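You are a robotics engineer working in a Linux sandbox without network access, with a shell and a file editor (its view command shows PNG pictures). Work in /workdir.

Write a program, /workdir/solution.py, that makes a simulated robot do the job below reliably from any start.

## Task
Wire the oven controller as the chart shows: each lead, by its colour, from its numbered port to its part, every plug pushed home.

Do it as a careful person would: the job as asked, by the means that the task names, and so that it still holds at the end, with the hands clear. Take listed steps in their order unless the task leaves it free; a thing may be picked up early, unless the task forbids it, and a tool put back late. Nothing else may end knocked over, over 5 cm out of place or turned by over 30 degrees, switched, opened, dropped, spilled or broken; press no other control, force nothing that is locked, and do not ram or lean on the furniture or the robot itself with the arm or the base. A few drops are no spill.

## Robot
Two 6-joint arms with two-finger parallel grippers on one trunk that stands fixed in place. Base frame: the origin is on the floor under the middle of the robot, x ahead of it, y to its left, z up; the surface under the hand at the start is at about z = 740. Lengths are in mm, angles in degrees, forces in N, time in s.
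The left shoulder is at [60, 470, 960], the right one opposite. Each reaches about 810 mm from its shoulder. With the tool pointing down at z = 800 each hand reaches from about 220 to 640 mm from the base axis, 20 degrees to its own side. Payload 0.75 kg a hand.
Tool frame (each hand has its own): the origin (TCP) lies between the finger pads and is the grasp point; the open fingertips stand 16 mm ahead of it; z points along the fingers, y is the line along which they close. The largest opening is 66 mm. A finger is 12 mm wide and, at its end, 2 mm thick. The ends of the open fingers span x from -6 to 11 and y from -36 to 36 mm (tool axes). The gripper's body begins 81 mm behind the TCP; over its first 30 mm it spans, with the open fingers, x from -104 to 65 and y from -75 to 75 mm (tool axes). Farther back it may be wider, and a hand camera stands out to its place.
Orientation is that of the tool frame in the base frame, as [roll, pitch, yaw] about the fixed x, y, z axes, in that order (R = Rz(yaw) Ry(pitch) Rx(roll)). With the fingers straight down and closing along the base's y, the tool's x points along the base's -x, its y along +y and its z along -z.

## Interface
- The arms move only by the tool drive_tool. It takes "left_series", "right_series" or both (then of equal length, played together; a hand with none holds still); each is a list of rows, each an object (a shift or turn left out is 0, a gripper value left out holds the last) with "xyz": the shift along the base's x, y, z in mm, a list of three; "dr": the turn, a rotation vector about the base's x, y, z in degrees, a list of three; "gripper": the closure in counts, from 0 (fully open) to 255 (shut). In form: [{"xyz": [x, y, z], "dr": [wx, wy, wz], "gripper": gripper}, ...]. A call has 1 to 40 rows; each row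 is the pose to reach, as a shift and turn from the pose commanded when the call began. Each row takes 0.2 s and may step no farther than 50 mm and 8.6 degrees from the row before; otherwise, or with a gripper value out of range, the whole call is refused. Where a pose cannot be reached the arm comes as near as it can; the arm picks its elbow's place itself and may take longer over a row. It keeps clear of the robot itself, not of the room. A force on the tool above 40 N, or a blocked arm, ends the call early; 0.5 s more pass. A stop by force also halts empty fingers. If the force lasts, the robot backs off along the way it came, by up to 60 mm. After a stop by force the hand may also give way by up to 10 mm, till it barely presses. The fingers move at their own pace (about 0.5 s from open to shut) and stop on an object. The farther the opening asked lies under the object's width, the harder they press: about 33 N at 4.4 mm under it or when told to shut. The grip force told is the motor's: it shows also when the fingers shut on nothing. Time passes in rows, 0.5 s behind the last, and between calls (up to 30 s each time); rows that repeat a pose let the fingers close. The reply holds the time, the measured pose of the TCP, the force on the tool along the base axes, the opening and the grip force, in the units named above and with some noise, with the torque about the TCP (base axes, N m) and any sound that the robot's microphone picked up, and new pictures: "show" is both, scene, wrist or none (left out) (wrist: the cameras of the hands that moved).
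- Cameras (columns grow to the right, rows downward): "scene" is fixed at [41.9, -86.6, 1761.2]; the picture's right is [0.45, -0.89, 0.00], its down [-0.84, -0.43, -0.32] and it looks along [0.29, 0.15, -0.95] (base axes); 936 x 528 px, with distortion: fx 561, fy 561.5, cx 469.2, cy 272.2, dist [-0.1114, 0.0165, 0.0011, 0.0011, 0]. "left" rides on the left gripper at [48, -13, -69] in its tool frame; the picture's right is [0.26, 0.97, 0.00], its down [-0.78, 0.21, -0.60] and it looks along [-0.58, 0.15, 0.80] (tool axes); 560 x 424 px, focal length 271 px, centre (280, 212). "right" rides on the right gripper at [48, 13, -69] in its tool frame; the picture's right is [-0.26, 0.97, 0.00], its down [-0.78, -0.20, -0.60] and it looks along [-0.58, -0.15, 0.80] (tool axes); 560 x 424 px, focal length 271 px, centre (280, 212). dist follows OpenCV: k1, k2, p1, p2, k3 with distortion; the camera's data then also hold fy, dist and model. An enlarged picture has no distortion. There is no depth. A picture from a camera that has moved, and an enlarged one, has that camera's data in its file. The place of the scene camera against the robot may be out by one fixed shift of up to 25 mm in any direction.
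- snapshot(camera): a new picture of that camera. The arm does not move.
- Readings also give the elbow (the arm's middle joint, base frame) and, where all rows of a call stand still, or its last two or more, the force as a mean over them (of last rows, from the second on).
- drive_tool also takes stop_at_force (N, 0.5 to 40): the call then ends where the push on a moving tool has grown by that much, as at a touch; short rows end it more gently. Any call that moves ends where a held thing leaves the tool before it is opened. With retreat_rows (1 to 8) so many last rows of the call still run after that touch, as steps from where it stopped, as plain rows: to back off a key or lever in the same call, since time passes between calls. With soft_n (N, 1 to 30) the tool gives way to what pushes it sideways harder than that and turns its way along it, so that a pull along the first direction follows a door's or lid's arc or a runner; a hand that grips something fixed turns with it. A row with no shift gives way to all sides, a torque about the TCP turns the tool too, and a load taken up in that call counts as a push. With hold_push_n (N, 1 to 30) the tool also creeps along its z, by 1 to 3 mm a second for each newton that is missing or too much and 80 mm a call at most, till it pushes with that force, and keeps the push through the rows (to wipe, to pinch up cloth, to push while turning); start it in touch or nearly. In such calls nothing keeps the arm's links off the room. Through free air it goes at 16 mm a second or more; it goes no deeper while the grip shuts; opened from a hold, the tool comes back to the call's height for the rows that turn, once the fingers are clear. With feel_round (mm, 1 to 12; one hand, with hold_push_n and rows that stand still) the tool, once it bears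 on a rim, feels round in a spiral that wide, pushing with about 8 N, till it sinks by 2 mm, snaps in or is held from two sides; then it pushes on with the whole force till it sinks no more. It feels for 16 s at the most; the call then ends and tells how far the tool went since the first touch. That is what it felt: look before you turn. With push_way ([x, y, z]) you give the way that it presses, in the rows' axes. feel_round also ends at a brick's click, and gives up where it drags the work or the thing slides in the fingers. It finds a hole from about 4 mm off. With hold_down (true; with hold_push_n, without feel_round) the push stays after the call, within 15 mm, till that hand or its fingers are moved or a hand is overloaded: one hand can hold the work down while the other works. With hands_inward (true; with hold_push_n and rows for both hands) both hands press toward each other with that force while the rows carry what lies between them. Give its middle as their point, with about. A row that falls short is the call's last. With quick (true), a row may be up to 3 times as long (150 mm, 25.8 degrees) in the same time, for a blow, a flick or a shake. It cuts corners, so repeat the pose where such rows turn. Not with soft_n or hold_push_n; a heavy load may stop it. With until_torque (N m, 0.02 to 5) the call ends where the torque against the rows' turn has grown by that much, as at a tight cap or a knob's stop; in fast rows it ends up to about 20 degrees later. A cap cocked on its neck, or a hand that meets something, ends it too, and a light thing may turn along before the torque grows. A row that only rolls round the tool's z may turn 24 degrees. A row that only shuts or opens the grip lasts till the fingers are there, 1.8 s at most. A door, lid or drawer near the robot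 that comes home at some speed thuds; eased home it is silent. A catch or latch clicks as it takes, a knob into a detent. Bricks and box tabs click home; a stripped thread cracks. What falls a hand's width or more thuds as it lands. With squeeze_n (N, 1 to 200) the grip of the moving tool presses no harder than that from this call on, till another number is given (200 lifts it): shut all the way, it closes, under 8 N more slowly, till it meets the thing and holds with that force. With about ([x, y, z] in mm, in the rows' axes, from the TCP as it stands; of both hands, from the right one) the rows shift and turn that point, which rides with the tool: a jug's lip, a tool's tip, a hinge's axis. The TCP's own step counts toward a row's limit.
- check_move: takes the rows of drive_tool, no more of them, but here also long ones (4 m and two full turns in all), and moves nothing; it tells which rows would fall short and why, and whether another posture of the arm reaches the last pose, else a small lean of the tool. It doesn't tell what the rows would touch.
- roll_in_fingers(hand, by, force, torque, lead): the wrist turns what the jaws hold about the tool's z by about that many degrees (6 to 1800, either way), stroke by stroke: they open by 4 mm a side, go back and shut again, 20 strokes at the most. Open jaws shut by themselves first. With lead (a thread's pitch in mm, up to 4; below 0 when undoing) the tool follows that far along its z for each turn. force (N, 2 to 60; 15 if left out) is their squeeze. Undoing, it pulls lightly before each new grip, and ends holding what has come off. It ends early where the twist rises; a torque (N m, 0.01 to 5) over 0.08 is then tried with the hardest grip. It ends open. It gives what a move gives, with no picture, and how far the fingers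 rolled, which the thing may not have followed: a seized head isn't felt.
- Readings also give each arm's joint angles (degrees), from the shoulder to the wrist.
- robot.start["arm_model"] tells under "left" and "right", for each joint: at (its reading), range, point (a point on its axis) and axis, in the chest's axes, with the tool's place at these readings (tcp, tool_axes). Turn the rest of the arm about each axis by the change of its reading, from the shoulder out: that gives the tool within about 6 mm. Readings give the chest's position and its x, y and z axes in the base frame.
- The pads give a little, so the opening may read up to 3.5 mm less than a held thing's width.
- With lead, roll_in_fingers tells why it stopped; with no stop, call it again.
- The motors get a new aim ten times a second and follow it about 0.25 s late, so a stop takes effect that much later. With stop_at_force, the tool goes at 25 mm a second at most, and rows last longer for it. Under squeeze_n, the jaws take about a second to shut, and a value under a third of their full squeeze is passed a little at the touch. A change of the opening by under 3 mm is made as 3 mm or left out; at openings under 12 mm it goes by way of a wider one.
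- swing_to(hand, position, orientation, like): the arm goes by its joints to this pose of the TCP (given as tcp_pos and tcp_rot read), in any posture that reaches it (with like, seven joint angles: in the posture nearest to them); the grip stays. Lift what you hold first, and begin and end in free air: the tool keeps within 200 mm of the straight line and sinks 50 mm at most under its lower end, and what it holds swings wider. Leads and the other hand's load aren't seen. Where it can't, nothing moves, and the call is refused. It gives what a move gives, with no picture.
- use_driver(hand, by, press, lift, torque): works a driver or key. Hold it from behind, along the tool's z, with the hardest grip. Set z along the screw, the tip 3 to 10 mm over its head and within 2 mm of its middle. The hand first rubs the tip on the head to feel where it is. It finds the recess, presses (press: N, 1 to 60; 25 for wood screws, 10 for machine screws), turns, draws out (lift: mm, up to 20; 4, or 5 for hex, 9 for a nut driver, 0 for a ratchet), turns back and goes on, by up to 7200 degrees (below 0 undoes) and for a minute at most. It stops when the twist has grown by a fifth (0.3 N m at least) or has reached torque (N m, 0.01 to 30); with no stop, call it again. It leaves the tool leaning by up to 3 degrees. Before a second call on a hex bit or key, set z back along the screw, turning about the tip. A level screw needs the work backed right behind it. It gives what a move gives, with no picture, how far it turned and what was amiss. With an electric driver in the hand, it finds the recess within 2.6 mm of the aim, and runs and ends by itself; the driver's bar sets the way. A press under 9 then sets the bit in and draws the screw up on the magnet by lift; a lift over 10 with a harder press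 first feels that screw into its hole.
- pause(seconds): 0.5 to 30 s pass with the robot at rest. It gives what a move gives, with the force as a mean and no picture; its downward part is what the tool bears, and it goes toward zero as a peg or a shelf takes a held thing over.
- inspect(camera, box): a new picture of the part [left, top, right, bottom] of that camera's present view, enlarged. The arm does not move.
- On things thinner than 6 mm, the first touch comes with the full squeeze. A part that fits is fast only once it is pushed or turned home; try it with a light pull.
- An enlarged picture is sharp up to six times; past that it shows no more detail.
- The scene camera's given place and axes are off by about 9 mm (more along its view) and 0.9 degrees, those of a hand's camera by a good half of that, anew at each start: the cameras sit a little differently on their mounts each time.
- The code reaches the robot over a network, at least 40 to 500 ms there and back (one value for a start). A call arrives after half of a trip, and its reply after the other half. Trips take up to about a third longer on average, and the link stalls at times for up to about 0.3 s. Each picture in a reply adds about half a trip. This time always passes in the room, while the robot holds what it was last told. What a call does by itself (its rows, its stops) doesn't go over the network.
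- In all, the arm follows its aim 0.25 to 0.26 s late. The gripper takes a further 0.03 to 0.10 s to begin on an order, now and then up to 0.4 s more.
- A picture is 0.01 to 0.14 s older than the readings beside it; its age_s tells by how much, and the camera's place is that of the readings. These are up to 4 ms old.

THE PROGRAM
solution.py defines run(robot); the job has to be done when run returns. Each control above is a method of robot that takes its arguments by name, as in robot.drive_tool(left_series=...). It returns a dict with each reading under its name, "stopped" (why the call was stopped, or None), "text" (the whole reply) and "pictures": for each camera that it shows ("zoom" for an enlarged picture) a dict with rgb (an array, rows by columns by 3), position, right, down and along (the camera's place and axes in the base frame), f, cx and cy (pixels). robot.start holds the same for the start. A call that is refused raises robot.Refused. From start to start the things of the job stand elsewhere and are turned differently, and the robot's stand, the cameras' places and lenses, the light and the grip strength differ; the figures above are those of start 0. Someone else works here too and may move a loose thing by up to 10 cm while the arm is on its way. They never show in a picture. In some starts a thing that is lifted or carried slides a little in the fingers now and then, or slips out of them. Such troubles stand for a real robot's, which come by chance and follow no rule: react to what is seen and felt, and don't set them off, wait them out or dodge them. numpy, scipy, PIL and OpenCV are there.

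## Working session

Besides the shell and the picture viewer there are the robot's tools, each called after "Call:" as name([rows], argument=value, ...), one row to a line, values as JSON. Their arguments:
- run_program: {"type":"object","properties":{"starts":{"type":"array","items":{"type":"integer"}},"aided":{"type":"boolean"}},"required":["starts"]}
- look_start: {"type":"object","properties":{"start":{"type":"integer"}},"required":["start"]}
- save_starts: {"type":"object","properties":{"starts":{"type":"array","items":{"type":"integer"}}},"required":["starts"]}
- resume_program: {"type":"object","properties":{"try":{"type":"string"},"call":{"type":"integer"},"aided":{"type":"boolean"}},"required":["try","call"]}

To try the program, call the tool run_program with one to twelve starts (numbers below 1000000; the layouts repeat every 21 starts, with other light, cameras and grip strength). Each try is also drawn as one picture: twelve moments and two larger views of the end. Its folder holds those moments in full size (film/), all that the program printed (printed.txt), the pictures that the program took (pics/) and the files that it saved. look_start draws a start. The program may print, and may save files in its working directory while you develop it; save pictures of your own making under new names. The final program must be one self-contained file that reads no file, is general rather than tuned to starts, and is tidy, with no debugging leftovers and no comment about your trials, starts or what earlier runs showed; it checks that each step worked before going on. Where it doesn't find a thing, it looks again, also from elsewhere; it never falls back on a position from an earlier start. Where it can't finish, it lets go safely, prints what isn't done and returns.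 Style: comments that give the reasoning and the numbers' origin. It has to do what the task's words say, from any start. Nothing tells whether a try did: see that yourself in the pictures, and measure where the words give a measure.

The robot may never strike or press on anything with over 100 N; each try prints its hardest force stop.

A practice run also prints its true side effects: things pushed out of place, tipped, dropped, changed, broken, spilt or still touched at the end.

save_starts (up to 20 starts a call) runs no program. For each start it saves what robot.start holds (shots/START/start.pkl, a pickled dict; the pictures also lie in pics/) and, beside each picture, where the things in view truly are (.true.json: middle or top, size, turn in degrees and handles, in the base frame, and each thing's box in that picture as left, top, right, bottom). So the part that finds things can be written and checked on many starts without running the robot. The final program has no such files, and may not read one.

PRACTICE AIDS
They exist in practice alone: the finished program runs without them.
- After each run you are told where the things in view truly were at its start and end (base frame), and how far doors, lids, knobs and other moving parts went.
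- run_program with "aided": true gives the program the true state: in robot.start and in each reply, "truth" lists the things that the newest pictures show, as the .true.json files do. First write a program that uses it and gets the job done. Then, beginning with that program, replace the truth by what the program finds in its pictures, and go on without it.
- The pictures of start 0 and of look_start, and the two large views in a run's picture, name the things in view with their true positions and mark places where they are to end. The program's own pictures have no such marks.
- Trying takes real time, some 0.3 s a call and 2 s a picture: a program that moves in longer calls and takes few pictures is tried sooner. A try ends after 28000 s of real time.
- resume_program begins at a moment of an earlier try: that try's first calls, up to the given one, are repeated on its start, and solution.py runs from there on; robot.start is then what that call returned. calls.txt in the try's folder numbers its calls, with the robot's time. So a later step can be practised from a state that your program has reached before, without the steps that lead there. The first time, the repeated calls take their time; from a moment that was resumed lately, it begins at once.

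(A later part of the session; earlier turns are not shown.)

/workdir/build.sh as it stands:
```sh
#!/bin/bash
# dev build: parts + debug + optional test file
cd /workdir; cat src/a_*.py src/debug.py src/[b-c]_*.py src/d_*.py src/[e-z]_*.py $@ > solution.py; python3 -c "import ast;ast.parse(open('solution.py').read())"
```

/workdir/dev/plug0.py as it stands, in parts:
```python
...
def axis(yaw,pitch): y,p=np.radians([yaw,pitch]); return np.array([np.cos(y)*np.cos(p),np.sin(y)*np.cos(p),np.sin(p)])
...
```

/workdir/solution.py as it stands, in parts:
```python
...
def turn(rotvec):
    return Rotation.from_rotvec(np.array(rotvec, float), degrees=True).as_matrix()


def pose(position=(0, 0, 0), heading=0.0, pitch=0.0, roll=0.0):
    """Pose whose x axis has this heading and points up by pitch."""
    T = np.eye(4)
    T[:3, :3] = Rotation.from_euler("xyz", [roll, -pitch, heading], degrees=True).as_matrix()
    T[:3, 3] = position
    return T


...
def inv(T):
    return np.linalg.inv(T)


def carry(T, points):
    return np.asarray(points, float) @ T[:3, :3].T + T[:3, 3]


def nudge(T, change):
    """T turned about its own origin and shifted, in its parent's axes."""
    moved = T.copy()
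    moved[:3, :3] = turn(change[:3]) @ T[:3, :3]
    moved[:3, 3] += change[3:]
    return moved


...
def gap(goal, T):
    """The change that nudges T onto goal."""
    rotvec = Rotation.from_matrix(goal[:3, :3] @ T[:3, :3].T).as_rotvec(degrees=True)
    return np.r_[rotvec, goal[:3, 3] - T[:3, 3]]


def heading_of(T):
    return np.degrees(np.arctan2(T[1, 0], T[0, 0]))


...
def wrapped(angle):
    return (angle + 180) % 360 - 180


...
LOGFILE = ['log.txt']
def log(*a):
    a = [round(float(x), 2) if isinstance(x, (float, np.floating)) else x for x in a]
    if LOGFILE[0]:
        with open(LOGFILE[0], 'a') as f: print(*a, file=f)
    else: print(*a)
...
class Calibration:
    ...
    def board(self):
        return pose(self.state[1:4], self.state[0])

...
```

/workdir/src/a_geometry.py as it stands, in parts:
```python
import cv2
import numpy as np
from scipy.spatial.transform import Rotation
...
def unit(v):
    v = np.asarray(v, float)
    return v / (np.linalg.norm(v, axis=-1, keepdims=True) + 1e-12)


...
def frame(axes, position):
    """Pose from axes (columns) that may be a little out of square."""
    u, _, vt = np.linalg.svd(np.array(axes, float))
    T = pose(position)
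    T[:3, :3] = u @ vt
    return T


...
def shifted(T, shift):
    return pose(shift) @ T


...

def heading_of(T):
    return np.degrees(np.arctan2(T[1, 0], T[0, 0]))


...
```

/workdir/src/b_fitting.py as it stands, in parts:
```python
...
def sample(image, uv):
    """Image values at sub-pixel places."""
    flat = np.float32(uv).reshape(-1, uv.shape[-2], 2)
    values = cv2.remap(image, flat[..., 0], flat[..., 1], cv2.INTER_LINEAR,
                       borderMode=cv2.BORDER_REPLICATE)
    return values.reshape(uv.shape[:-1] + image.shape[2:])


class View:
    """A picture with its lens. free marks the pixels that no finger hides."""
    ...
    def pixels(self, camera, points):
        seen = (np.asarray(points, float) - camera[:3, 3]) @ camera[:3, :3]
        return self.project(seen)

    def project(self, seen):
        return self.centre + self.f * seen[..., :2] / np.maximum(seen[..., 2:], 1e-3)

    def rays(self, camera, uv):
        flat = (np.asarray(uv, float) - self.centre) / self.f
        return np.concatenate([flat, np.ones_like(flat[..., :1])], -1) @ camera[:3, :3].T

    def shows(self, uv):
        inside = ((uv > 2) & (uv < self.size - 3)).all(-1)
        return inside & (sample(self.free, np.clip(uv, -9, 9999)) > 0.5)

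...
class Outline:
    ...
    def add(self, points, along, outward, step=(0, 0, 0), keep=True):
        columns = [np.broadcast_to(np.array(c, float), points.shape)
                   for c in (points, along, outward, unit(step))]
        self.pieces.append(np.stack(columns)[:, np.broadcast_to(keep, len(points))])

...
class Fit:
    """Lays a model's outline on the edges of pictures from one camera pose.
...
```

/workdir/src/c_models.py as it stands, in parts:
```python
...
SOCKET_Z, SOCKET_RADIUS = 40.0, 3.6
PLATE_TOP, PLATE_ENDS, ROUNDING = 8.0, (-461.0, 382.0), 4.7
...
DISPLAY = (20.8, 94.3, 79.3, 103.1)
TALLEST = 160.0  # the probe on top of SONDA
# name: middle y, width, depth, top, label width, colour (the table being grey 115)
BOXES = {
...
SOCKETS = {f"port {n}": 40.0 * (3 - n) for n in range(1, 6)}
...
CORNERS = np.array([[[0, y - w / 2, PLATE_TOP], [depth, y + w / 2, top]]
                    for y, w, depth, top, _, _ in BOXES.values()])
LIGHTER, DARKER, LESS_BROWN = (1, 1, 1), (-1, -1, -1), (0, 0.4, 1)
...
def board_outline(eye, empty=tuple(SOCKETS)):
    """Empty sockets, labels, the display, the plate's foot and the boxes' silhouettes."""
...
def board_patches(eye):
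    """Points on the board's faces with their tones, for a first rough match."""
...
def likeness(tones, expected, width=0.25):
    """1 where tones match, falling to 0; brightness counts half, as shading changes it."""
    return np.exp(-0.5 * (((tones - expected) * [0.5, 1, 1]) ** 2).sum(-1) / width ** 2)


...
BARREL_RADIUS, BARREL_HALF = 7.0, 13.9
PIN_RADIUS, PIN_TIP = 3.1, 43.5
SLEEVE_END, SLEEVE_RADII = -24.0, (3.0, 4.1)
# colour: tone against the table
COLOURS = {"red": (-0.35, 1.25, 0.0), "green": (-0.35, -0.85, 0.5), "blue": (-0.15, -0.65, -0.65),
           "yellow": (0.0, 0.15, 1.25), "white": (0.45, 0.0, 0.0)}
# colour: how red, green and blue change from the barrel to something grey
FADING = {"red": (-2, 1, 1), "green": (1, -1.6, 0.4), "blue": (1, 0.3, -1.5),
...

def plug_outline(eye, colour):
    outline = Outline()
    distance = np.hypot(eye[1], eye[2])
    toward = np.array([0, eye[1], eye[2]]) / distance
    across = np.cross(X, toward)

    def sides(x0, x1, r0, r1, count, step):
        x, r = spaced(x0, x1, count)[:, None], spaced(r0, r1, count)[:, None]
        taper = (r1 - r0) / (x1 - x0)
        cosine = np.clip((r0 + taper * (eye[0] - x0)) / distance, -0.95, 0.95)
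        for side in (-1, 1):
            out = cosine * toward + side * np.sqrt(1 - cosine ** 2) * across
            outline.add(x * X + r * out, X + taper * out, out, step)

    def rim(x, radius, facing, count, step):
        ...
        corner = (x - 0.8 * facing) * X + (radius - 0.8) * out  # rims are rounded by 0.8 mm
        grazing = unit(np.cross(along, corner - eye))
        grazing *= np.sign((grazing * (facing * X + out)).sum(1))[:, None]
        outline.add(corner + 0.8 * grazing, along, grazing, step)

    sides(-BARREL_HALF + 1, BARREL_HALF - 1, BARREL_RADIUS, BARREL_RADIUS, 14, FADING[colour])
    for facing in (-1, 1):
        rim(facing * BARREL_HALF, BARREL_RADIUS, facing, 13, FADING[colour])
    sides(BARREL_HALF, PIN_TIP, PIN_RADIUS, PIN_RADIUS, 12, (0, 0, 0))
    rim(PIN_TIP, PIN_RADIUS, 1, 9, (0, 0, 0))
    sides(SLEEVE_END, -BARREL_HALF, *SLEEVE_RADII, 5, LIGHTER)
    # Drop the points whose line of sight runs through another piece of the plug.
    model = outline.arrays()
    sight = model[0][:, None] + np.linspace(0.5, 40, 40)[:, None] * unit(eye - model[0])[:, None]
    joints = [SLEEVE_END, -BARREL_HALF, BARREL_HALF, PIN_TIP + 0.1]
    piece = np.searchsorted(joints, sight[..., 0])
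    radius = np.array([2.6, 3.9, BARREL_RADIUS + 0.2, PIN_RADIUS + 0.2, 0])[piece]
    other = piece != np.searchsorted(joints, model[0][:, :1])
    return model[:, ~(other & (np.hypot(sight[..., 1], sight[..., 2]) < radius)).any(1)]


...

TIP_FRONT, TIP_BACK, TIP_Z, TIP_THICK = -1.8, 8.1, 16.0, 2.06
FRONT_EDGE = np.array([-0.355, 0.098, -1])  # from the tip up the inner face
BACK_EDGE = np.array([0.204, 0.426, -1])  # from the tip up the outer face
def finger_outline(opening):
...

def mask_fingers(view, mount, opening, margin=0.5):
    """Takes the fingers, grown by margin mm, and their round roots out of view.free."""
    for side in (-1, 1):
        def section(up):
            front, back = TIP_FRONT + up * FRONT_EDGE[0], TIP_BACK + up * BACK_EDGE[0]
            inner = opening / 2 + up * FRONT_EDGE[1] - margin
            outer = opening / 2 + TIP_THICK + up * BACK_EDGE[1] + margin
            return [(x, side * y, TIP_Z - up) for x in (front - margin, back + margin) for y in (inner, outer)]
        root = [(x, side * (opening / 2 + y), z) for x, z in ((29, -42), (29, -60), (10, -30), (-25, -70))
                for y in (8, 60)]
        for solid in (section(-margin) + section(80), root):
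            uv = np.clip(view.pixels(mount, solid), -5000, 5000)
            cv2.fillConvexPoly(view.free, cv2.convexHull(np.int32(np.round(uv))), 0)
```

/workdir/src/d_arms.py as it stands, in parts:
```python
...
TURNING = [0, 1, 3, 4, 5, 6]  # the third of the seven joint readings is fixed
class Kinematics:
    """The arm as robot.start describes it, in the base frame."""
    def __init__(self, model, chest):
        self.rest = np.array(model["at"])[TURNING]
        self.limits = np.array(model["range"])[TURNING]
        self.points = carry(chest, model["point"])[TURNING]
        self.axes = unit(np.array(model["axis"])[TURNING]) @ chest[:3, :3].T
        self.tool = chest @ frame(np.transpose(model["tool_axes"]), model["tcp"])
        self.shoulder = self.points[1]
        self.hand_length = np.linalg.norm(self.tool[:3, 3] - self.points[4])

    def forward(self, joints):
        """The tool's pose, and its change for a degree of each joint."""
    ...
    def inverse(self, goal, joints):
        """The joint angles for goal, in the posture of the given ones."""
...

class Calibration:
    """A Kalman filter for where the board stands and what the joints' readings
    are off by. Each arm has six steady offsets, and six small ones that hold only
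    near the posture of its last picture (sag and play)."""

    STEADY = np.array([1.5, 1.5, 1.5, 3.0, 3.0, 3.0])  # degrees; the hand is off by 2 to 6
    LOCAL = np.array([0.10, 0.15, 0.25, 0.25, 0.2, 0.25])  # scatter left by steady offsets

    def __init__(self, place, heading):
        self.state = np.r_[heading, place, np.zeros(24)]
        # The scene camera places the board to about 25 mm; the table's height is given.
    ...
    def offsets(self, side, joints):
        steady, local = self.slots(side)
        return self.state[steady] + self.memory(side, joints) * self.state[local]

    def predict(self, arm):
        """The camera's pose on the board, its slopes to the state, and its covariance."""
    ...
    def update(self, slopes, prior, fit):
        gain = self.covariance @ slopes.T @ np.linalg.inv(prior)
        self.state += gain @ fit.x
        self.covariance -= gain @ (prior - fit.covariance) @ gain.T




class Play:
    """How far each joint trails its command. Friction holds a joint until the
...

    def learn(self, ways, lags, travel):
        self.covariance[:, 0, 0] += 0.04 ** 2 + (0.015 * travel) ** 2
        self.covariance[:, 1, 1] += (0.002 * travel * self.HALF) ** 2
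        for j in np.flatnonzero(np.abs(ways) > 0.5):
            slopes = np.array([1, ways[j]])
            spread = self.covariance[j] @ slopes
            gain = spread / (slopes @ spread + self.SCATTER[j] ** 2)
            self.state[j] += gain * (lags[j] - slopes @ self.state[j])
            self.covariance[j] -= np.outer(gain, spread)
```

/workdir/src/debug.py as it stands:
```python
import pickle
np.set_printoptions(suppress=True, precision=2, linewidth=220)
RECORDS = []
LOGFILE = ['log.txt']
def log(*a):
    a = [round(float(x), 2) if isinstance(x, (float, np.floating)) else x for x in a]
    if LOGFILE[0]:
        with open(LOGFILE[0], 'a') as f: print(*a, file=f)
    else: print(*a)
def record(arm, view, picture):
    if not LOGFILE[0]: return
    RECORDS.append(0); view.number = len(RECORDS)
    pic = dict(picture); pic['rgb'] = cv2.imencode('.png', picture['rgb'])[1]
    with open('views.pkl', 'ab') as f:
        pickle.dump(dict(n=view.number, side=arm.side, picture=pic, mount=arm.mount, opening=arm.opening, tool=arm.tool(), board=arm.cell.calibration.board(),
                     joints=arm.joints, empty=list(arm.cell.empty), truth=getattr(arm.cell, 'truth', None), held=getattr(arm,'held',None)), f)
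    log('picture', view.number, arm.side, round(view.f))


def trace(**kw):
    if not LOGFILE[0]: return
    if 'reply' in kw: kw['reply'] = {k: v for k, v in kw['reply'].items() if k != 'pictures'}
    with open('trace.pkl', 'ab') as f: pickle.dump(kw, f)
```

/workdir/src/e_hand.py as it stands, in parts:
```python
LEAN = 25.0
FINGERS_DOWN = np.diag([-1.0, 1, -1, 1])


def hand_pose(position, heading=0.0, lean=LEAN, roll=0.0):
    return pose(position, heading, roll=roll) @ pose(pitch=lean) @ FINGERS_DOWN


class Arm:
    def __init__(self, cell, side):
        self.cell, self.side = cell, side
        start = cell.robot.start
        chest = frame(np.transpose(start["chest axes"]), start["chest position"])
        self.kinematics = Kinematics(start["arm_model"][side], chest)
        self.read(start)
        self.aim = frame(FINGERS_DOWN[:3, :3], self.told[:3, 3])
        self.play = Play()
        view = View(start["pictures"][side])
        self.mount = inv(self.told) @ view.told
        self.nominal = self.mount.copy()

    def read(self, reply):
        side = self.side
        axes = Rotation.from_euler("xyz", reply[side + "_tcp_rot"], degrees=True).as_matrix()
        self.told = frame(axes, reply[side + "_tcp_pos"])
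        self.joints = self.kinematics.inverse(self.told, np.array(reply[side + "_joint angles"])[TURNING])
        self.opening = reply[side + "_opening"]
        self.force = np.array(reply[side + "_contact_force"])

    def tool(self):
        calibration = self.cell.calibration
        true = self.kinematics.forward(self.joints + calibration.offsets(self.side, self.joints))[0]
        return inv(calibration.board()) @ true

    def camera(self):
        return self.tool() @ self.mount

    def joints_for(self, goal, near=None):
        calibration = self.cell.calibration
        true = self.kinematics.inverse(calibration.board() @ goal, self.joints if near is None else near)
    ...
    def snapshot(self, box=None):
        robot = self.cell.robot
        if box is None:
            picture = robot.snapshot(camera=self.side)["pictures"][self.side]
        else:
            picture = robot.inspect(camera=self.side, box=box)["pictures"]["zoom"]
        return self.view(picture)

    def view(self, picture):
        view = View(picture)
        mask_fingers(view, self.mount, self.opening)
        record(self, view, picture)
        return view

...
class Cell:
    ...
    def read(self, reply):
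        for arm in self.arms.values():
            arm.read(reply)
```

View /workdir/tmp/m.png

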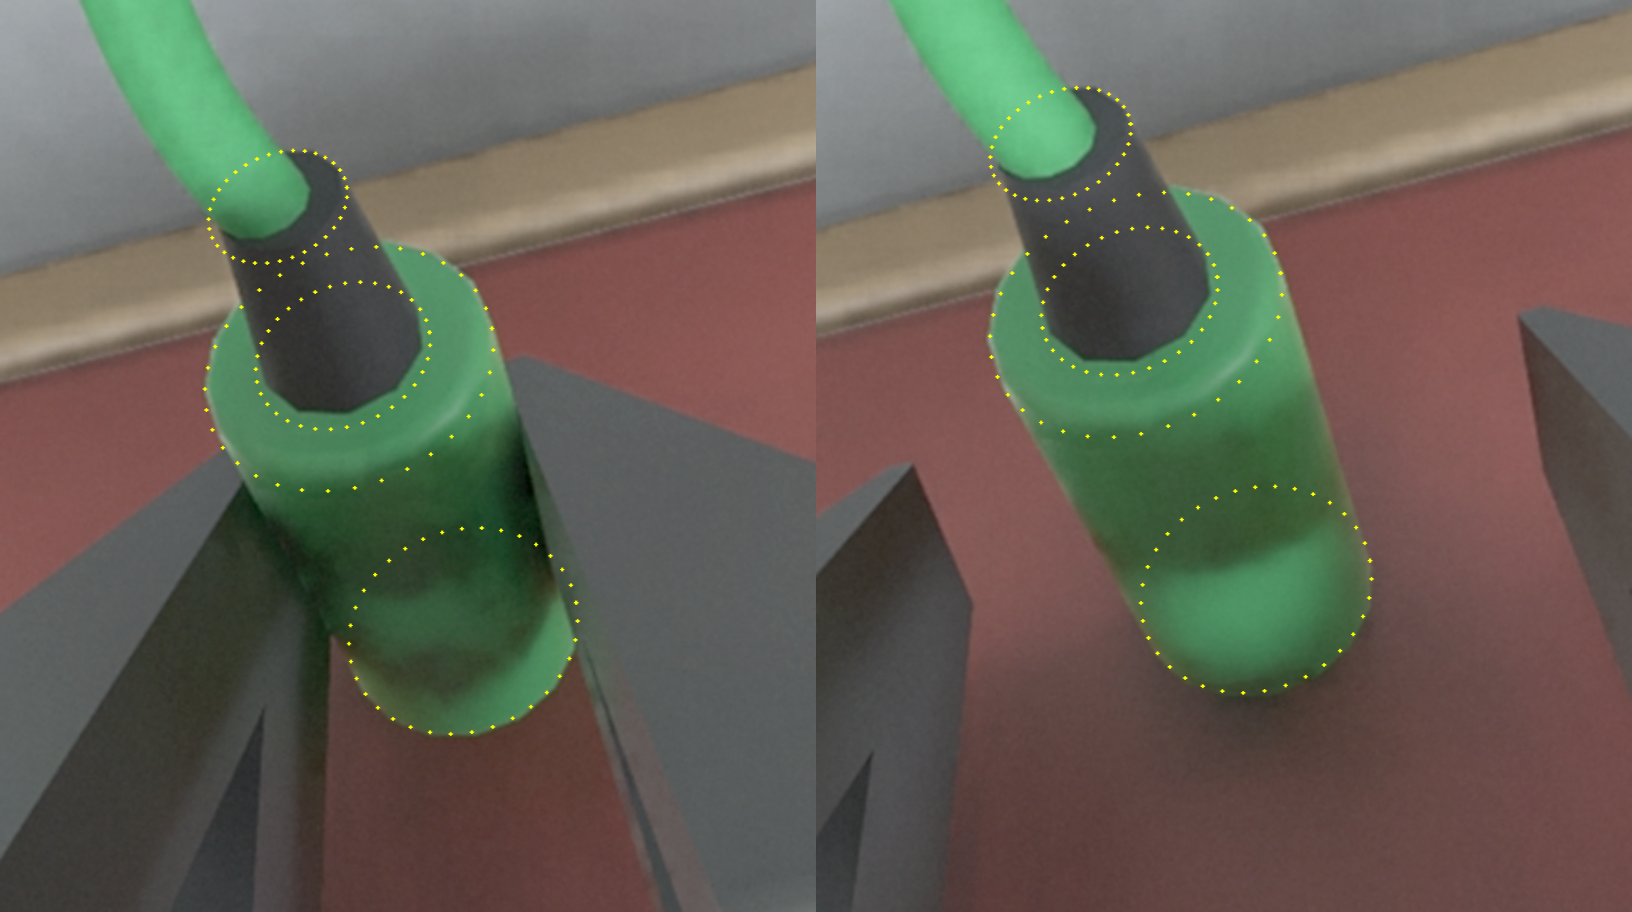

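```bash
cd /workdir && python3 - <<'EOF'
s=open('src/c_models.py').read()
s=s.replace("SLEEVE_END, SLEEVE_RADII = -24.0, (3.0, 4.1)","SLEEVE_END, SLEEVE_RADII = -24.0, (3.0, 3.85)")
a=s.index("# colour: tone against the table"); b=s.index("# colour: how red, green and blue")
s=s[:a]+'''# colour: its two hue values against the table's grey (medians of some 40 plugs each)
HUES = {"red": (1.0, 0.07), "green": (-0.75, 0.55), "blue": (-0.4, -0.56), "yellow": (0.18, 1.1)}
COLOURS = [*HUES, "white"]
'''+s[b:]
s=s.replace("def plug_outline(eye, colour):","def plug_outline(eye, colour, pin=True):")
s=s.replace('''    sides(BARREL_HALF, PIN_TIP, PIN_RADIUS, PIN_RADIUS, 12, (0, 0, 0))
    rim(PIN_TIP, PIN_RADIUS, 1, 9, (0, 0, 0))
    sides(SLEEVE_END, -BARREL_HALF, *SLEEVE_RADII, 5, LIGHTER)
''','''    if pin:
        sides(BARREL_HALF, PIN_TIP, PIN_RADIUS, PIN_RADIUS, 12, (0, 0, 0))
        rim(PIN_TIP, PIN_RADIUS, 1, 9, (0, 0, 0))
    sides(SLEEVE_END, -BARREL_HALF, *SLEEVE_RADII, 6, LIGHTER)
    if eye[0] < -BARREL_HALF:
        angle = np.linspace(-1.3, 1.3, 11)
        out = np.outer(np.cos(angle), toward) + np.outer(np.sin(angle), across)
        outline.add(-(BARREL_HALF + 0.3) * X + SLEEVE_RADII[1] * out, np.cross(X, out), out, LIGHTER)
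''')
s=s.replace("radius = np.array([2.6, 3.9,","radius = np.array([2.6, 3.7,")
s=s.replace('''def plug_outline(''','''def colour_maps(tones, surround):
    """For each lead colour, 0 to 1 for how well each pixel has it. Shade and gloss
    weaken a hue but do not turn it. White is grey that is a fifth or more
    brighter than the table round it."""
    hue, maps = tones[..., 1:], {}
    for colour, (a, b) in HUES.items():
        along, across = (hue @ way / (a * a + b * b) for way in ((a, b), (-b, a)))
        maps[colour] = np.clip(4 * along - 1, 0, 1) * np.clip(3 - 8 * np.abs(across) / (0.4 + np.abs(along)), 0, 1)
    grey = np.clip(3 - 15 * np.linalg.norm(hue, axis=-1), 0, 1)
    maps["white"] = grey * np.clip(8 * (tones[..., 0] - surround) - 1, 0, 1)
    return {colour: np.float32(shares) for colour, shares in maps.items()}


def plug_outline(''')
s=s.replace('''def mask_fingers(''','''def clear_of_fingers(points, eye, opening):
    """Which points between the fingers they do not hide from eye."""
    sight = points[:, None] + np.linspace(0.02, 0.6, 40)[:, None] * (eye - points)[:, None]
    x, y, up = sight[..., 0], np.abs(sight[..., 1]) - opening / 2, TIP_Z - sight[..., 2]
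    return ~((up > 0) & (x > TIP_FRONT + up * FRONT_EDGE[0] - 0.5) & (x < TIP_BACK + up * BACK_EDGE[0] + 0.5)
             & (y > up * FRONT_EDGE[1] - 0.3) & (y < TIP_THICK + up * BACK_EDGE[1])).any(1)


def mask_fingers(''')
open('src/c_models.py','w').write(s)

s=open('src/b_fitting.py').read()
s=s.replace('''    def rays(self, camera, uv):''','''    def pixels_for(self, camera, changes, points):
        """The points' pixels for each of many changes of the camera's pose."""
        eyes, axes = camera[:3, 3] + changes[:, 3:], turn(changes[:, :3]) @ camera[:3, :3]
        return np.clip(self.project((points - eyes[:, None]) @ axes), -9, 9999)

    def rays(self, camera, uv):''')
open('src/b_fitting.py','w').write(s)
EOF
cat > src/e_seeing.py <<'EOF'
# ---------------------------------------------------------------- finding things


def board_score(view, camera):
    """A score for many changes of the camera's pose: how well the board's colours then fit."""
    points, expected = board_patches(camera[:3, 3])
    tones = view.tones()

    def score(changes):
        uv = view.pixels_for(camera, changes, points)
        return (view.shows(uv) * (likeness(sample(tones, uv), expected) - 0.4)).sum(1)
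    return score


def find_board(view, seed):
    """The board's place and heading in the base frame, roughly, from the scene camera.
    The search spreads over what the arms can reach of a table at z = 740."""
    guess = pose((520, 0, 740))
    camera = inv(guess) @ view.told
    score = board_score(view, camera)

    def fitness(places):
        rotvec = np.outer(-places[:, 2], Z)
        eyes = np.einsum("nij,nj->ni", turn(rotvec), camera[:3, 3] - places * [1, 1, 0])
        return score(np.c_[rotvec, eyes - camera[:3, 3]]) - places[:, 2] ** 2

    best, _ = search(fitness, np.array([70, 130, 3.0]), [(1, 4000), (0.3, 1000), (0.1, 500), (0.03, 300)], seed)
    return guess[:3, 3] + best * [1, 1, 0], best[2]


def find_mount(view, nominal, opening):
    """Where a hand camera really sits, from the fingers' edges; None if they do not show well."""
    model = finger_outline(opening)
    brightness = np.log(view.rgb.mean(2) + 20)

    def contrast(shifts):
        outside, inside = (sample(brightness, view.pixels_for(nominal, np.c_[0 * shifts, shifts], points))
                           for points in (model[0] + model[2], model[0] - model[2]))
        return np.clip(outside - inside, -0.5, 0.5).sum(1)

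    spread = np.array([0.3, 0.3, 0.3, 4.5, 4.5, 4.5])  # a good half of the scene camera's error
    shift, _ = search(contrast, spread[3:], [(1, 2500), (0.35, 800), (0.12, 400)])
    fit = Fit([view], lambda eye: model, lambda x: nudge(nominal, x), np.diag(spread ** 2),
              (4, 3, 2, 2), np.r_[0, 0, 0, shift])
    log('mount', fit.x, fit.found, fit.share)
    return nudge(nominal, fit.x) if fit.share > 0.7 else None


def fit_plug(view, camera, colour, guess, spread, reaches):
    """A plug's pose near guess and its Fit. spread is for x, y, z, heading and pitch."""
    def place(x):
        return guess @ pose(x[:3], x[3], x[4])
    fit = Fit([view], lambda eye: plug_outline(eye, colour), lambda x: inv(place(x)) @ camera,
              np.diag(np.square(spread)), reaches)
    return place(fit.x), fit


def find_held(view, mount, opening, colour, expected):
    """The held plug's pose in the tool's frame, or None. Between flat pads it can
    only slide and pitch. The pin is left out: it mirrors what is behind it."""
    def outline(eye, held):
        model = plug_outline(eye, colour, pin=False)
        return model[:, clear_of_fingers(carry(held, model[0]), mount[:3, 3], opening)]

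    camera = inv(expected) @ mount
    points, _, outward, steps = outline(camera[:3, 3], expected)
    soft = cv2.GaussianBlur(view.rgb, (0, 0), 3)

    def contrast(slips):
        rotvec = np.outer(slips[:, 2], Y)
        eyes = np.einsum("nij,nj->ni", turn(rotvec), camera[:3, 3] - slips[:, [0, 0, 1]] * [1, 0, 1])
        changes = np.c_[rotvec, eyes - camera[:3, 3]]
        outside, inside = (sample(soft, view.pixels_for(camera, changes, points + way * outward))
                           for way in (0.6, -0.6))
        return np.tanh(((outside - inside) * steps).sum(2) / 20).sum(1) - 0.3 * ((slips / spread) ** 2).sum(1)

    spread = np.array([4.0, 2.5, 8.0])
    (x, z, pitch), _ = search(contrast, spread, [(1, 3000), (0.25, 800), (0.08, 400)])
    rough = expected @ pose((x, 0, z), pitch=pitch)

    def place(x):
        return rough @ pose(x[:3], x[3], x[4])
    fit = Fit([view], lambda eye: outline(eye, rough), lambda x: inv(place(x)) @ mount,
              np.diag(np.square([1.5, 0.4, 1.5, 0.6, 3])), np.array([2.5, 1.5, 1, 0.8]) * view.f / 271)
    log('held', np.array([x, z, pitch]), fit.x, fit.found, fit.share)
    return place(fit.x) if fit.found >= 22 else None


class TopView:
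    """The table in front of the board as if seen from straight above, a pixel to
    the mm, at the height of a lying plug's axis. Rows run along x, columns along y."""

    CORNER, SHAPE = np.array([-330.0, -600.0]), (330, 1160)
    GRID = np.dstack([*(np.indices(SHAPE) + CORNER[:, None, None]), np.full(SHAPE, BARREL_RADIUS)])

    def __init__(self, view, camera):
        self.view, self.camera = view, camera
        uv = np.clip(view.pixels(camera, self.GRID), -9, 9999)
        sight = self.GRID - camera[:3, 3]
        # Beyond 1.6 mm a pixel, or seen flatter than 30 degrees, a barrel is too vague.
        self.seen = view.shows(uv) & (np.linalg.norm(sight, axis=2) < min(1.6 * view.f, 2 * camera[2, 3]))
        tones = sample(view.tones(), uv) * self.seen[..., None]
        filled = np.where(self.seen, tones[..., 0], np.median(tones[..., 0][self.seen]) if self.seen.any() else 0)
        surround = cv2.medianBlur(np.uint8(np.clip(filled * 80 + 160, 0, 255)), 61) / 80 - 2
        self.colours = {c: shares * self.seen for c, shares in colour_maps(tones, surround).items()}
        self.dark = np.float32(np.clip(2.5 * (surround - filled) - 0.5, 0, 1))

    @classmethod
    def at(cls, image, places, points):
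        """A map's values at points (x, y) of a thing, for each of its places (x, y, heading)."""
        points, places = np.asarray(points, float), np.atleast_2d(places)
        turned = np.exp(1j * np.radians(places[:, 2:])) * (points[:, 0] + 1j * points[:, 1])
        rows, columns = places[:, :1] + turned.real, places[:, 1:2] + turned.imag
        return sample(image, np.stack([columns - cls.CORNER[1], rows - cls.CORNER[0]], -1))

    def plug_score(self, colour, places):
        """Colour on the barrel, none beside it or on the pin, a dark sleeve, then the cord."""
        def mean(image, xs, ys):
            return self.at(image, places, [(x, y) for x in xs for y in ys]).mean(1)
        shares = self.colours[colour]
        return (mean(shares, (-11, -6, 0, 6, 11), (-4.5, 0, 4.5)) - mean(shares, (-10, 0, 10), (-11, 11))
                - 0.5 * mean(shares, (20, 24, 28), (-3, 3)) + 0.2 * mean(shares, (-29, -32), (-1, 1))
                + 0.5 * mean(self.dark * (1 - shares), (-22, -20, -18), (-1, 1)))

    def plugs(self):
        """The lying plugs, as pairs of colour and pose."""
        found = []
        for colour, shares in self.colours.items():
            # A barrel fills a square of 9 mm, a cord of 4 mm does not.
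            solid = np.uint8(cv2.blur(shares, (9, 9)) > 0.7)
            count, _, sizes, middles = cv2.connectedComponentsWithStats(solid)
            for k in sorted(range(1, count), key=lambda k: -sizes[k, cv2.CC_STAT_AREA])[:6]:
                start = np.r_[middles[k, ::-1] + self.CORNER, 0]
                best, score = search(lambda x: self.plug_score(colour, start + x), np.array([5, 5, 120.0]),
                                     [(1, 1500), (0.15, 300), (0.04, 150)])
                x, y, heading = start + best
                guess = pose((x, y, BARREL_RADIUS), heading)
                if score < 0.6 or any(np.linalg.norm(gap(guess, other)[3:]) < 12 for _, other in found):
                    continue
                plug, fit = fit_plug(self.view, self.camera, colour, guess, (2, 2, 0.7, 6, 2), (4, 3, 2, 2))
                log('  blob', colour, np.array([x, y, wrapped(heading)]), score, fit.x, fit.found, fit.share)
                # A plug that is plugged in would seem to lie with its pin inside the board.
                if fit.found >= 28 and fit.share > 0.4 and carry(plug, PIN_TIP * X)[0] < 6:
                    found.append((colour, pose(np.r_[plug[:2, 3], BARREL_RADIUS], heading_of(plug))))
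        return found


EOF
git init -q . 2>/dev/null; mv src/e_hand.py dev/old_e_hand.py
cat > dev/t19.py <<'EOF'
import pickle,time,sys
exec(open('solution.py').read()); LOGFILE[0]=None
L=[]; log=lambda *a:L.append(a)
D=pickle.load(open('tmp/startviews.pkl','rb')); E=[];miss=0;t=time.time()
for d in D:
    v=View(d['picture']); mask_fingers(v,d['mount'],d['opening']); L.clear(); top=TopView(v,d['camera']); F=top.plugs()
    for col,P in F:
        e=[gap(P,Q) for c,Q in d['plugs'] if c==col]; e=min(e,key=lambda e:np.linalg.norm(e[3:5])) if e else np.full(6,99)
        if np.linalg.norm(e[3:5])>12 or abs(e[2])>12: print('false',d['n'],d['side'],col,P[:2,3],e, [l for l in L if l[1]==col])
        else: E.append(e)
    for col,Q in d['plugs']:
        if TopView.at(np.float32(top.seen),np.r_[Q[:2,3],heading_of(Q)],[(x,y) for x in (-30,0,30) for y in (-14,14)]).min()>.9 and not any(c==col and np.linalg.norm(P[:2,3]-Q[:2,3])<12 for c,P in F):
            print('missed',d['n'],d['side'],col,Q[:2,3],[l for l in L if l[1]==col])
print(len(E),np.mean(E,0),np.std(E,0),(time.time()-t)/len(D))
EOF
./build.sh; python3 dev/t19.py
```

```text
false 1 right yellow [-185.22 -300.1 ] [  -0.     -0.   -161.2   -86.97  -63.11   -0.11] [('  blob', 'yellow', array([-103.46, -234.76,   18.28]), np.float32(1.6890996), array([-0.16,  0.56, -0.31,  4.55, -1.55]), 90, 0.8737864077669902), ('  blob', 'yellow', array([-122.34, -186.16,   25.99]), np.float32(1.6994567), array([-1.32, -0.11, -0.33, -3.26, -1.68]), 91, 0.883495145631068), ('  blob', 'yellow', array([-186.75, -299.78, -127.09]), np.float32(0.65090877), array([ -0.67,   1.42,   0.08, -11.11,  -0.02]), 45, 0.4368932038834951)]
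false 6 left red [-79.83 278.52] [  0.     0.   -22.24  -5.99  -6.31   0.68] [('  blob', 'red', array([-81.9 , 278.47, -55.24]), np.float32(0.86108696), array([ 1.14,  1.72,  0.1 , -2.  , -0.27]), 35, 0.49295774647887325)]
false 8 right white [ -11.9  -258.43] [   0.      0.    122.03   65.18 -332.74   -0.3 ] [('  blob', 'white', array([ -10.19, -256.52,   98.02]), np.float32(0.8609406), array([-1.66,  1.96, -0.19, -3.99,  0.61]), 54, 0.5869565217391305)]
false 10 right yellow [-309.75 -229.85] [   0.      0.     17.64 -156.72  -76.9    -0.04] [('  blob', 'yellow', array([-312.8 , -228.62,   41.84]), np.float32(1.0648558), array([ 1.45, -2.95, -0.08, 11.8 , -0.17]), 39, 0.4148936170212766)]
false 14 right yellow [-158.75 -243.03] [  0.     0.    24.96 -59.46 -37.8   -0.07] [('  blob', 'yellow', array([ -97.19, -203.23,   17.88]), np.float32(1.6957848), array([-0.79, -1.21, -0.28,  0.47, -1.73]), 95, 0.9405940594059405), ('  blob', 'yellow', array([-111.63, -156.5 ,   18.69]), np.float32(1.6972835), array([-2.08,  1.14, -0.46, -1.42, -2.81]), 86, 0.8514851485148515), ('  blob', 'yellow', array([-162.11, -243.68,   34.81]), np.float32(0.6561098), array([ 3.13, -1.38,  0.05,  9.16, -0.33]), 47, 0.47474747474747475)]
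false 17 right white [-102.41   86.77] [  0.     0.   175.68   3.8   -0.06   0.79] [('  blob', 'white', array([-100.94,   87.11,  149.02]), np.float32(0.8901885), array([ 1.09,  1.04, -0.05, 10.66, -1.24]), 34, 0.9444444444444444)]
132 [ 0.    0.   -0.08 -0.43  0.53 -0.03] [0.   0.   1.03 3.98 2.94 0.39] 0.14799880385398864
```

```bash
cd /workdir && python3 - <<'EOF'
s=open('src/e_seeing.py').read()
s=s.replace('''                if score < 0.6 or any(np.linalg.norm(gap(guess, other)[3:]) < 12 for _, other in found):
                    continue
''','''                whole = self.at(np.float32(self.seen), start + best, [(x, y) for x in (-25, 22) for y in (-7, 7)])
                if score < 0.9 or whole.min() < 0.5 or any(apart(guess, other) < 12 for _, other in found):
                    continue
''').replace("fit.found >= 28 and fit.share > 0.4","fit.found >= 35 and fit.share > 0.5")
open('src/e_seeing.py','w').write(s)
s=open('src/a_geometry.py').read()
s=s.replace('''def heading_of''','''def apart(A, B):
    return np.linalg.norm(A[:3, 3] - B[:3, 3])


def heading_of''')
open('src/a_geometry.py','w').write(s)

s=open('src/c_models.py').read()
s+='''
FINGERS_DOWN = np.diag([-1.0, 1, -1, 1])


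def hand_pose(position=(0, 0, 0), heading=0.0, lean=0.0):
    """The tool with its fingers down, their tips swung forward by lean."""
    return pose(position, heading, lean) @ FINGERS_DOWN


def grip_on_plug(lean, along=0.0, heading=0.0):
    """The tool's pose in a lying plug's frame: the middle of the fingertips' 10 mm
    on the barrel, and their lower corner 1 mm over the table."""
    past_axis = (BARREL_RADIUS - 1 - 5 * np.sin(np.radians(lean))) / np.cos(np.radians(lean))
    return hand_pose((along, 0, 0), heading, lean) @ pose((-(TIP_FRONT + TIP_BACK) / 2, 0, past_axis - TIP_Z))


def hand_points(opening):
    """Points on the parts of the hand that could touch the board, as the other hand's camera shows them."""
    def sheet(xs, ys, z):
        return [(x, y, z) for x in np.linspace(*xs, 4) for y in np.arange(ys[0], ys[1] + 1, 12.5)]
    fingers = [(x, side * (opening / 2 + y), TIP_Z - up) for up in range(0, 70, 8) for side in (-1, 1)
               for x in (TIP_FRONT + up * FRONT_EDGE[0], TIP_BACK + up * BACK_EDGE[0])
               for y in (0, TIP_THICK + min(up, 40) * BACK_EDGE[1])]
    rail, housing = sheet((-30, 30), (-75, 75), -81), sheet((-104, -55), (-25, 25), -100)
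    return np.array(fingers + rail + housing + sheet((40, 65), (-25, 25), -62))


def clearance(tool, points, wired):
    """How far these points of the hand stay from the board and the plugs in it."""
    solids = [*CORNERS, [[0, PLATE_ENDS[0], 0], [100, PLATE_ENDS[1], PLATE_TOP]]]
    solids += [[[22, SOCKETS[name] - 18, 0], [58, SOCKETS[name] + 18, top]] for name, top in KNOBS.items()]
    solids += [[[SLEEVE_END - BARREL_HALF, SOCKETS[name] - BARREL_RADIUS, SOCKET_Z - BARREL_RADIUS],
                [0, SOCKETS[name] + BARREL_RADIUS, SOCKET_Z + BARREL_RADIUS]] for name in wired]
    solids, points = np.array(solids), carry(tool, points)[:, None]
    return np.maximum(solids[:, 0] - points, points - solids[:, 1]).max(2).min()


'''
s=s.replace('TALLEST = 160.0  # the probe on top of SONDA\n','KNOBS = {"SONDA": 160.0, "GAS": 115.0, "FAISCA": 148.0, "ALARME": 135.0}  # tops of what stands on the boxes\n')
s=s.replace("        for solid in (section(-margin) + section(80), root):\n            uv = np.clip(view.pixels(mount, solid), -5000, 5000)\n            cv2.fillConvexPoly(view.free, cv2.convexHull(np.int32(np.round(uv))), 0)\n\n\n\nFINGERS","        for solid in (section(-margin) + section(80), root):\n            uv = np.clip(view.pixels(mount, solid), -5000, 5000)\n            cv2.fillConvexPoly(view.free, cv2.convexHull(np.int32(np.round(uv))), 0)\n\n\nFINGERS")
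open('src/c_models.py','w').write(s)

s=open('src/d_arms.py').read()
s=s.replace('''        self.hand_length = np.linalg.norm(self.tool[:3, 3] - self.points[4])
''','''        chain = [self.shoulder, self.points[2], self.points[4], self.tool[:3, 3]]
        self.upper, self.fore, self.hand = np.linalg.norm(np.diff(chain, axis=0), axis=1)
''')
s=s.replace("        self.limits = np.array(model[\"range\"])[TURNING]\n","")
s=s.replace('''

class Calibration:''','''
    def strain(self, T):
        """0 for an easy pose, about 1 near the limits, infinite past them. A
        stretched arm reads much friction as force, and a straight wrist has to
        spin for every small move."""
        wrist = T[:3, 3] - self.hand * T[:3, 2] - self.shoulder
        reach = np.linalg.norm(wrist)
        slack = self.upper + self.fore - reach
        if slack < 22 or reach < 170:
            return np.inf
        out = unit(wrist * [1, 1, 0])
        rise = np.arcsin(wrist[2] / reach) - np.arccos(
            (reach ** 2 + self.fore ** 2 - self.upper ** 2) / (2 * reach * self.fore))
        forearm, under = np.cos(rise) * out + np.sin(rise) * Z, np.sin(rise) * out - np.cos(rise) * Z
        bend = np.degrees(np.arccos(np.clip(forearm @ T[:3, 2], -1, 1)))
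        # The hand must not lean past the forearm, nor face backward: either winds a joint up.
        if bend < 14 or under @ T[:3, 2] < -0.03 or out @ T[:3, 0] > 0.5:
            return np.inf
        return (max(0, 110 - slack) / 75) ** 2 + (max(0, 24 - bend) / 12) ** 2


class Calibration:''')
s=s.replace('''            self.state[j] += gain * (lags[j] - slopes @ self.state[j])
''','''            bound = 3 * np.sqrt(slopes @ spread + self.SCATTER[j] ** 2)  # more is a tug, not friction
            self.state[j] += gain * np.clip(lags[j] - slopes @ self.state[j], -bound, bound)
''')
s+='''

'''
open('src/d_arms.py','w').write(s)
EOF
cat > src/f_hand.py <<'EOF'
class Arm:
    """One arm with its hand and camera. Poses are in the board's frame and true,
    that is, with the calibration's offsets taken in."""

    STIFFNESS = np.array([2.3, 1.9, 4.0, 1.3, 2.0, 1.3])  # N m a degree, from pushing on a box
    TRAVEL_Z = 120.0  # here the rail and the housing pass over the tallest knob

    def __init__(self, robot, side):
        self.robot, self.side, self.calibration = robot, side, None
        chest = frame(np.transpose(robot.start["chest axes"]), robot.start["chest position"])
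        self.kinematics = Kinematics(robot.start["arm_model"][side], chest)
        self.play = Play()
        self.read(robot.start)
        self.aim = self.told  # the pose last commanded, from which the rows count
        self.nominal = self.mount = inv(self.told) @ View(robot.start["pictures"][side]).told

    def read(self, reply):
        axes = Rotation.from_euler("xyz", reply[self.side + "_tcp_rot"], degrees=True).as_matrix()
        self.told = frame(axes, reply[self.side + "_tcp_pos"])
        self.joints = self.kinematics.inverse(self.told, np.array(reply[self.side + "_joint angles"])[TURNING])
        self.opening = reply[self.side + "_opening"]
        self.force = np.array(reply[self.side + "_contact_force"])

    def tool(self):
        true = self.joints + self.calibration.offsets(self.side, self.joints)
        return inv(self.calibration.board()) @ self.kinematics.forward(true)[0]

    def camera(self):
        return self.tool() @ self.mount

    def joints_for(self, goal, near):
        true = self.kinematics.inverse(self.calibration.board() @ goal, near)
        return true - self.calibration.offsets(self.side, near)

    def strain(self, goal):
        return self.kinematics.strain(self.calibration.board() @ goal)

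    def picture(self, box=None):
        if box is None:
            reply = self.robot.snapshot(camera=self.side)
        else:
            reply = self.robot.inspect(camera=self.side, box=box)
        self.read(reply)
        view = View(reply["pictures"]["zoom" if box else self.side])
        mask_fingers(view, self.mount, self.opening)
        record(self, view, reply["pictures"]["zoom" if box else self.side])
        return view

    def locate(self, view, wired):
        """Improves the calibration with what the picture shows of the board."""
        camera, slopes, prior = self.calibration.predict(self)
        start, reaches = None, (5, 3, 2, 2)
        if np.sqrt(np.trace(prior[:3, :3])) > 1.0:  # degrees; too vague to go for the nearest edges
            root, score = np.linalg.cholesky(prior), board_score(view, camera)
            best, _ = search(lambda z: score(z @ root.T) - 0.5 * (z ** 2).sum(1), np.ones(6),
                             [(1, 2000), (0.4, 800), (0.2, 400), (0.1, 300), (0.05, 300)])
            start, reaches = root @ best, (8, 6, 4, 3, 2, 2)
        empty = [name for name in SOCKETS if name not in wired]
        fit = Fit([view], lambda eye: board_outline(eye, empty), lambda x: nudge(camera, x), prior, reaches, start)
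        good = fit.found >= 20 and fit.share > 0.5 if start is None else fit.found >= 100 and fit.share > 0.7
        log('locate', self.side, fit.x, fit.found, fit.share, good)
        if good:
            self.calibration.update(slopes, prior, fit)
        return good

    def send(self, aims, opening=None):
        """Drives through commanded poses. Gives the reply; its "stopped" tells of an early end."""
        steps = []
        for before, aim in zip([self.aim] + aims, aims):
            change = gap(aim, before)
            count = int(max(np.linalg.norm(change[3:]) / 48, np.linalg.norm(change[:3]) / 8.3)) + 1
            steps += [nudge(before, change * k / count) for k in range(1, count + 1)]
        grip = {} if opening is None else {"gripper": int(round(255 * (1 - opening / WIDEST)))}
        for first in range(0, len(steps), 40):
            changes = [gap(step, self.aim) for step in steps[first:first + 40]]
            rows = [{"xyz": change[3:].tolist(), "dr": change[:3].tolist(), **grip} for change in changes]
            reply = self.robot.drive_tool(**{self.side + "_series": rows})
            self.read(reply)
            self.aim = nudge(self.aim, changes[-1])
            log('send', self.side, len(rows), self.tool()[:3, 3], 'q', self.joints.round(), 'lag', self.kinematics.inverse(self.aim, self.joints) - self.joints, 'F', self.force, self.opening, reply['stopped'] or '', *[l for l in reply['text'].split('\n') if 'heard' in l])
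            if reply["stopped"]:
                self.aim = self.told  # a stop makes the measured pose the commanded one
                self.play.doubt()
                break
        return reply

    def go(self, *goals, pace=35.0, push=None, opening=None):
        """Straight lines through the goals, pace mm a row, each joint commanded
        ahead by its play. With push (N) the hand is in touch with something and
        also leans into the board with that force: each joint then gets the extra
        command that its share of the load bends out of it, so the hand stays in line."""
        here, joints, aims = self.tool(), self.joints, []
        first = joints
        for goal in goals:
            change = gap(goal, here)
            count = int(max(np.linalg.norm(change[3:]) / pace, np.linalg.norm(change[:3]) / 6)) + 1
            for k in range(1, count + 1):
                before, joints = joints, self.joints_for(nudge(here, change * k / count), joints)
                ways = Play.ways((joints - before) * count)
                lead = self.play.lead(ways)
                if push:
                    levers = np.degrees(self.kinematics.forward(joints)[1][3:].T) / 1000
                    lead += push * levers @ self.calibration.board()[:3, 0] / self.STIFFNESS
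                aims.append(self.kinematics.forward(joints + lead)[0])
            here = goal
        reply = self.send(aims + aims[-1:], opening)
        if push is None and not reply["stopped"]:
            lags = self.kinematics.inverse(self.aim, self.joints) - self.joints
            self.play.learn(ways, lags, np.linalg.norm(joints - first))
        return reply

    def settle(self, goal, within):
        for _ in range(3):
            self.go(goal)
            if apart(goal, self.tool()) < within:
                break

    def travel(self, goal, **options):
        """Up, across and down to goal."""
        ends = self.tool(), goal
        way = [shifted(T, (self.TRAVEL_Z - T[2, 3]) * Z) for T in ends if T[2, 3] < self.TRAVEL_Z - 10]
        return self.go(*way, goal, **options)

    def open_to(self, opening):
        return self.send([self.aim] * 2, opening)


EOF
python3 - <<'EOF'
s=open('/workdir/src/d_arms.py').read()
s=s.replace('''    def learn(self''','''    def doubt(self):
        self.covariance[:, 0, 0] += 0.5 ** 2

    def learn(self''')
open('/workdir/src/d_arms.py','w').write(s)
s=open('/workdir/src/c_models.py').read()
s=s.replace("TIP_FRONT, TIP_BACK, TIP_Z, TIP_THICK =","WIDEST = 66.0\nTIP_FRONT, TIP_BACK, TIP_Z, TIP_THICK =")
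open('/workdir/src/c_models.py','w').write(s)
s=open('/workdir/src/a_geometry.py').read()
s=s.replace("import cv2\n","from collections import namedtuple\n\nimport cv2\n")
open('/workdir/src/a_geometry.py','w').write(s)
EOF
python3 - <<'EOF'
import pickle
L=pickle.load(open('/workdir/runs/004_start0/log.pkl','rb'))
for t,r in L[:6]: print(t,list(r.keys())[:8],list(r.get('pictures',{})))
EOF
```

```text
start ['stopped', 'text', 'time_s', 'left_tcp_pos', 'left_tcp_rot', 'left_contact_force', 'left_torque', 'left_opening'] ['scene', 'right', 'left']
 ['stopped', 'text', 'time_s', 'left_tcp_pos', 'left_tcp_rot', 'left_contact_force', 'left_torque', 'left_opening'] []
 ['stopped', 'text', 'time_s', 'left_tcp_pos', 'left_tcp_rot', 'left_contact_force', 'left_torque', 'left_opening'] []
scene ['stopped', 'text', 'taken', 'truth', 'pictures'] ['scene']
scene ['stopped', 'text', '3.38 times; it has an f, cx and cy of its own', 'truth', 'pictures'] ['zoom']
scene ['stopped', 'text', '3.54 times; it has an f, cx and cy of its own', 'truth', 'pictures'] ['zoom']
```

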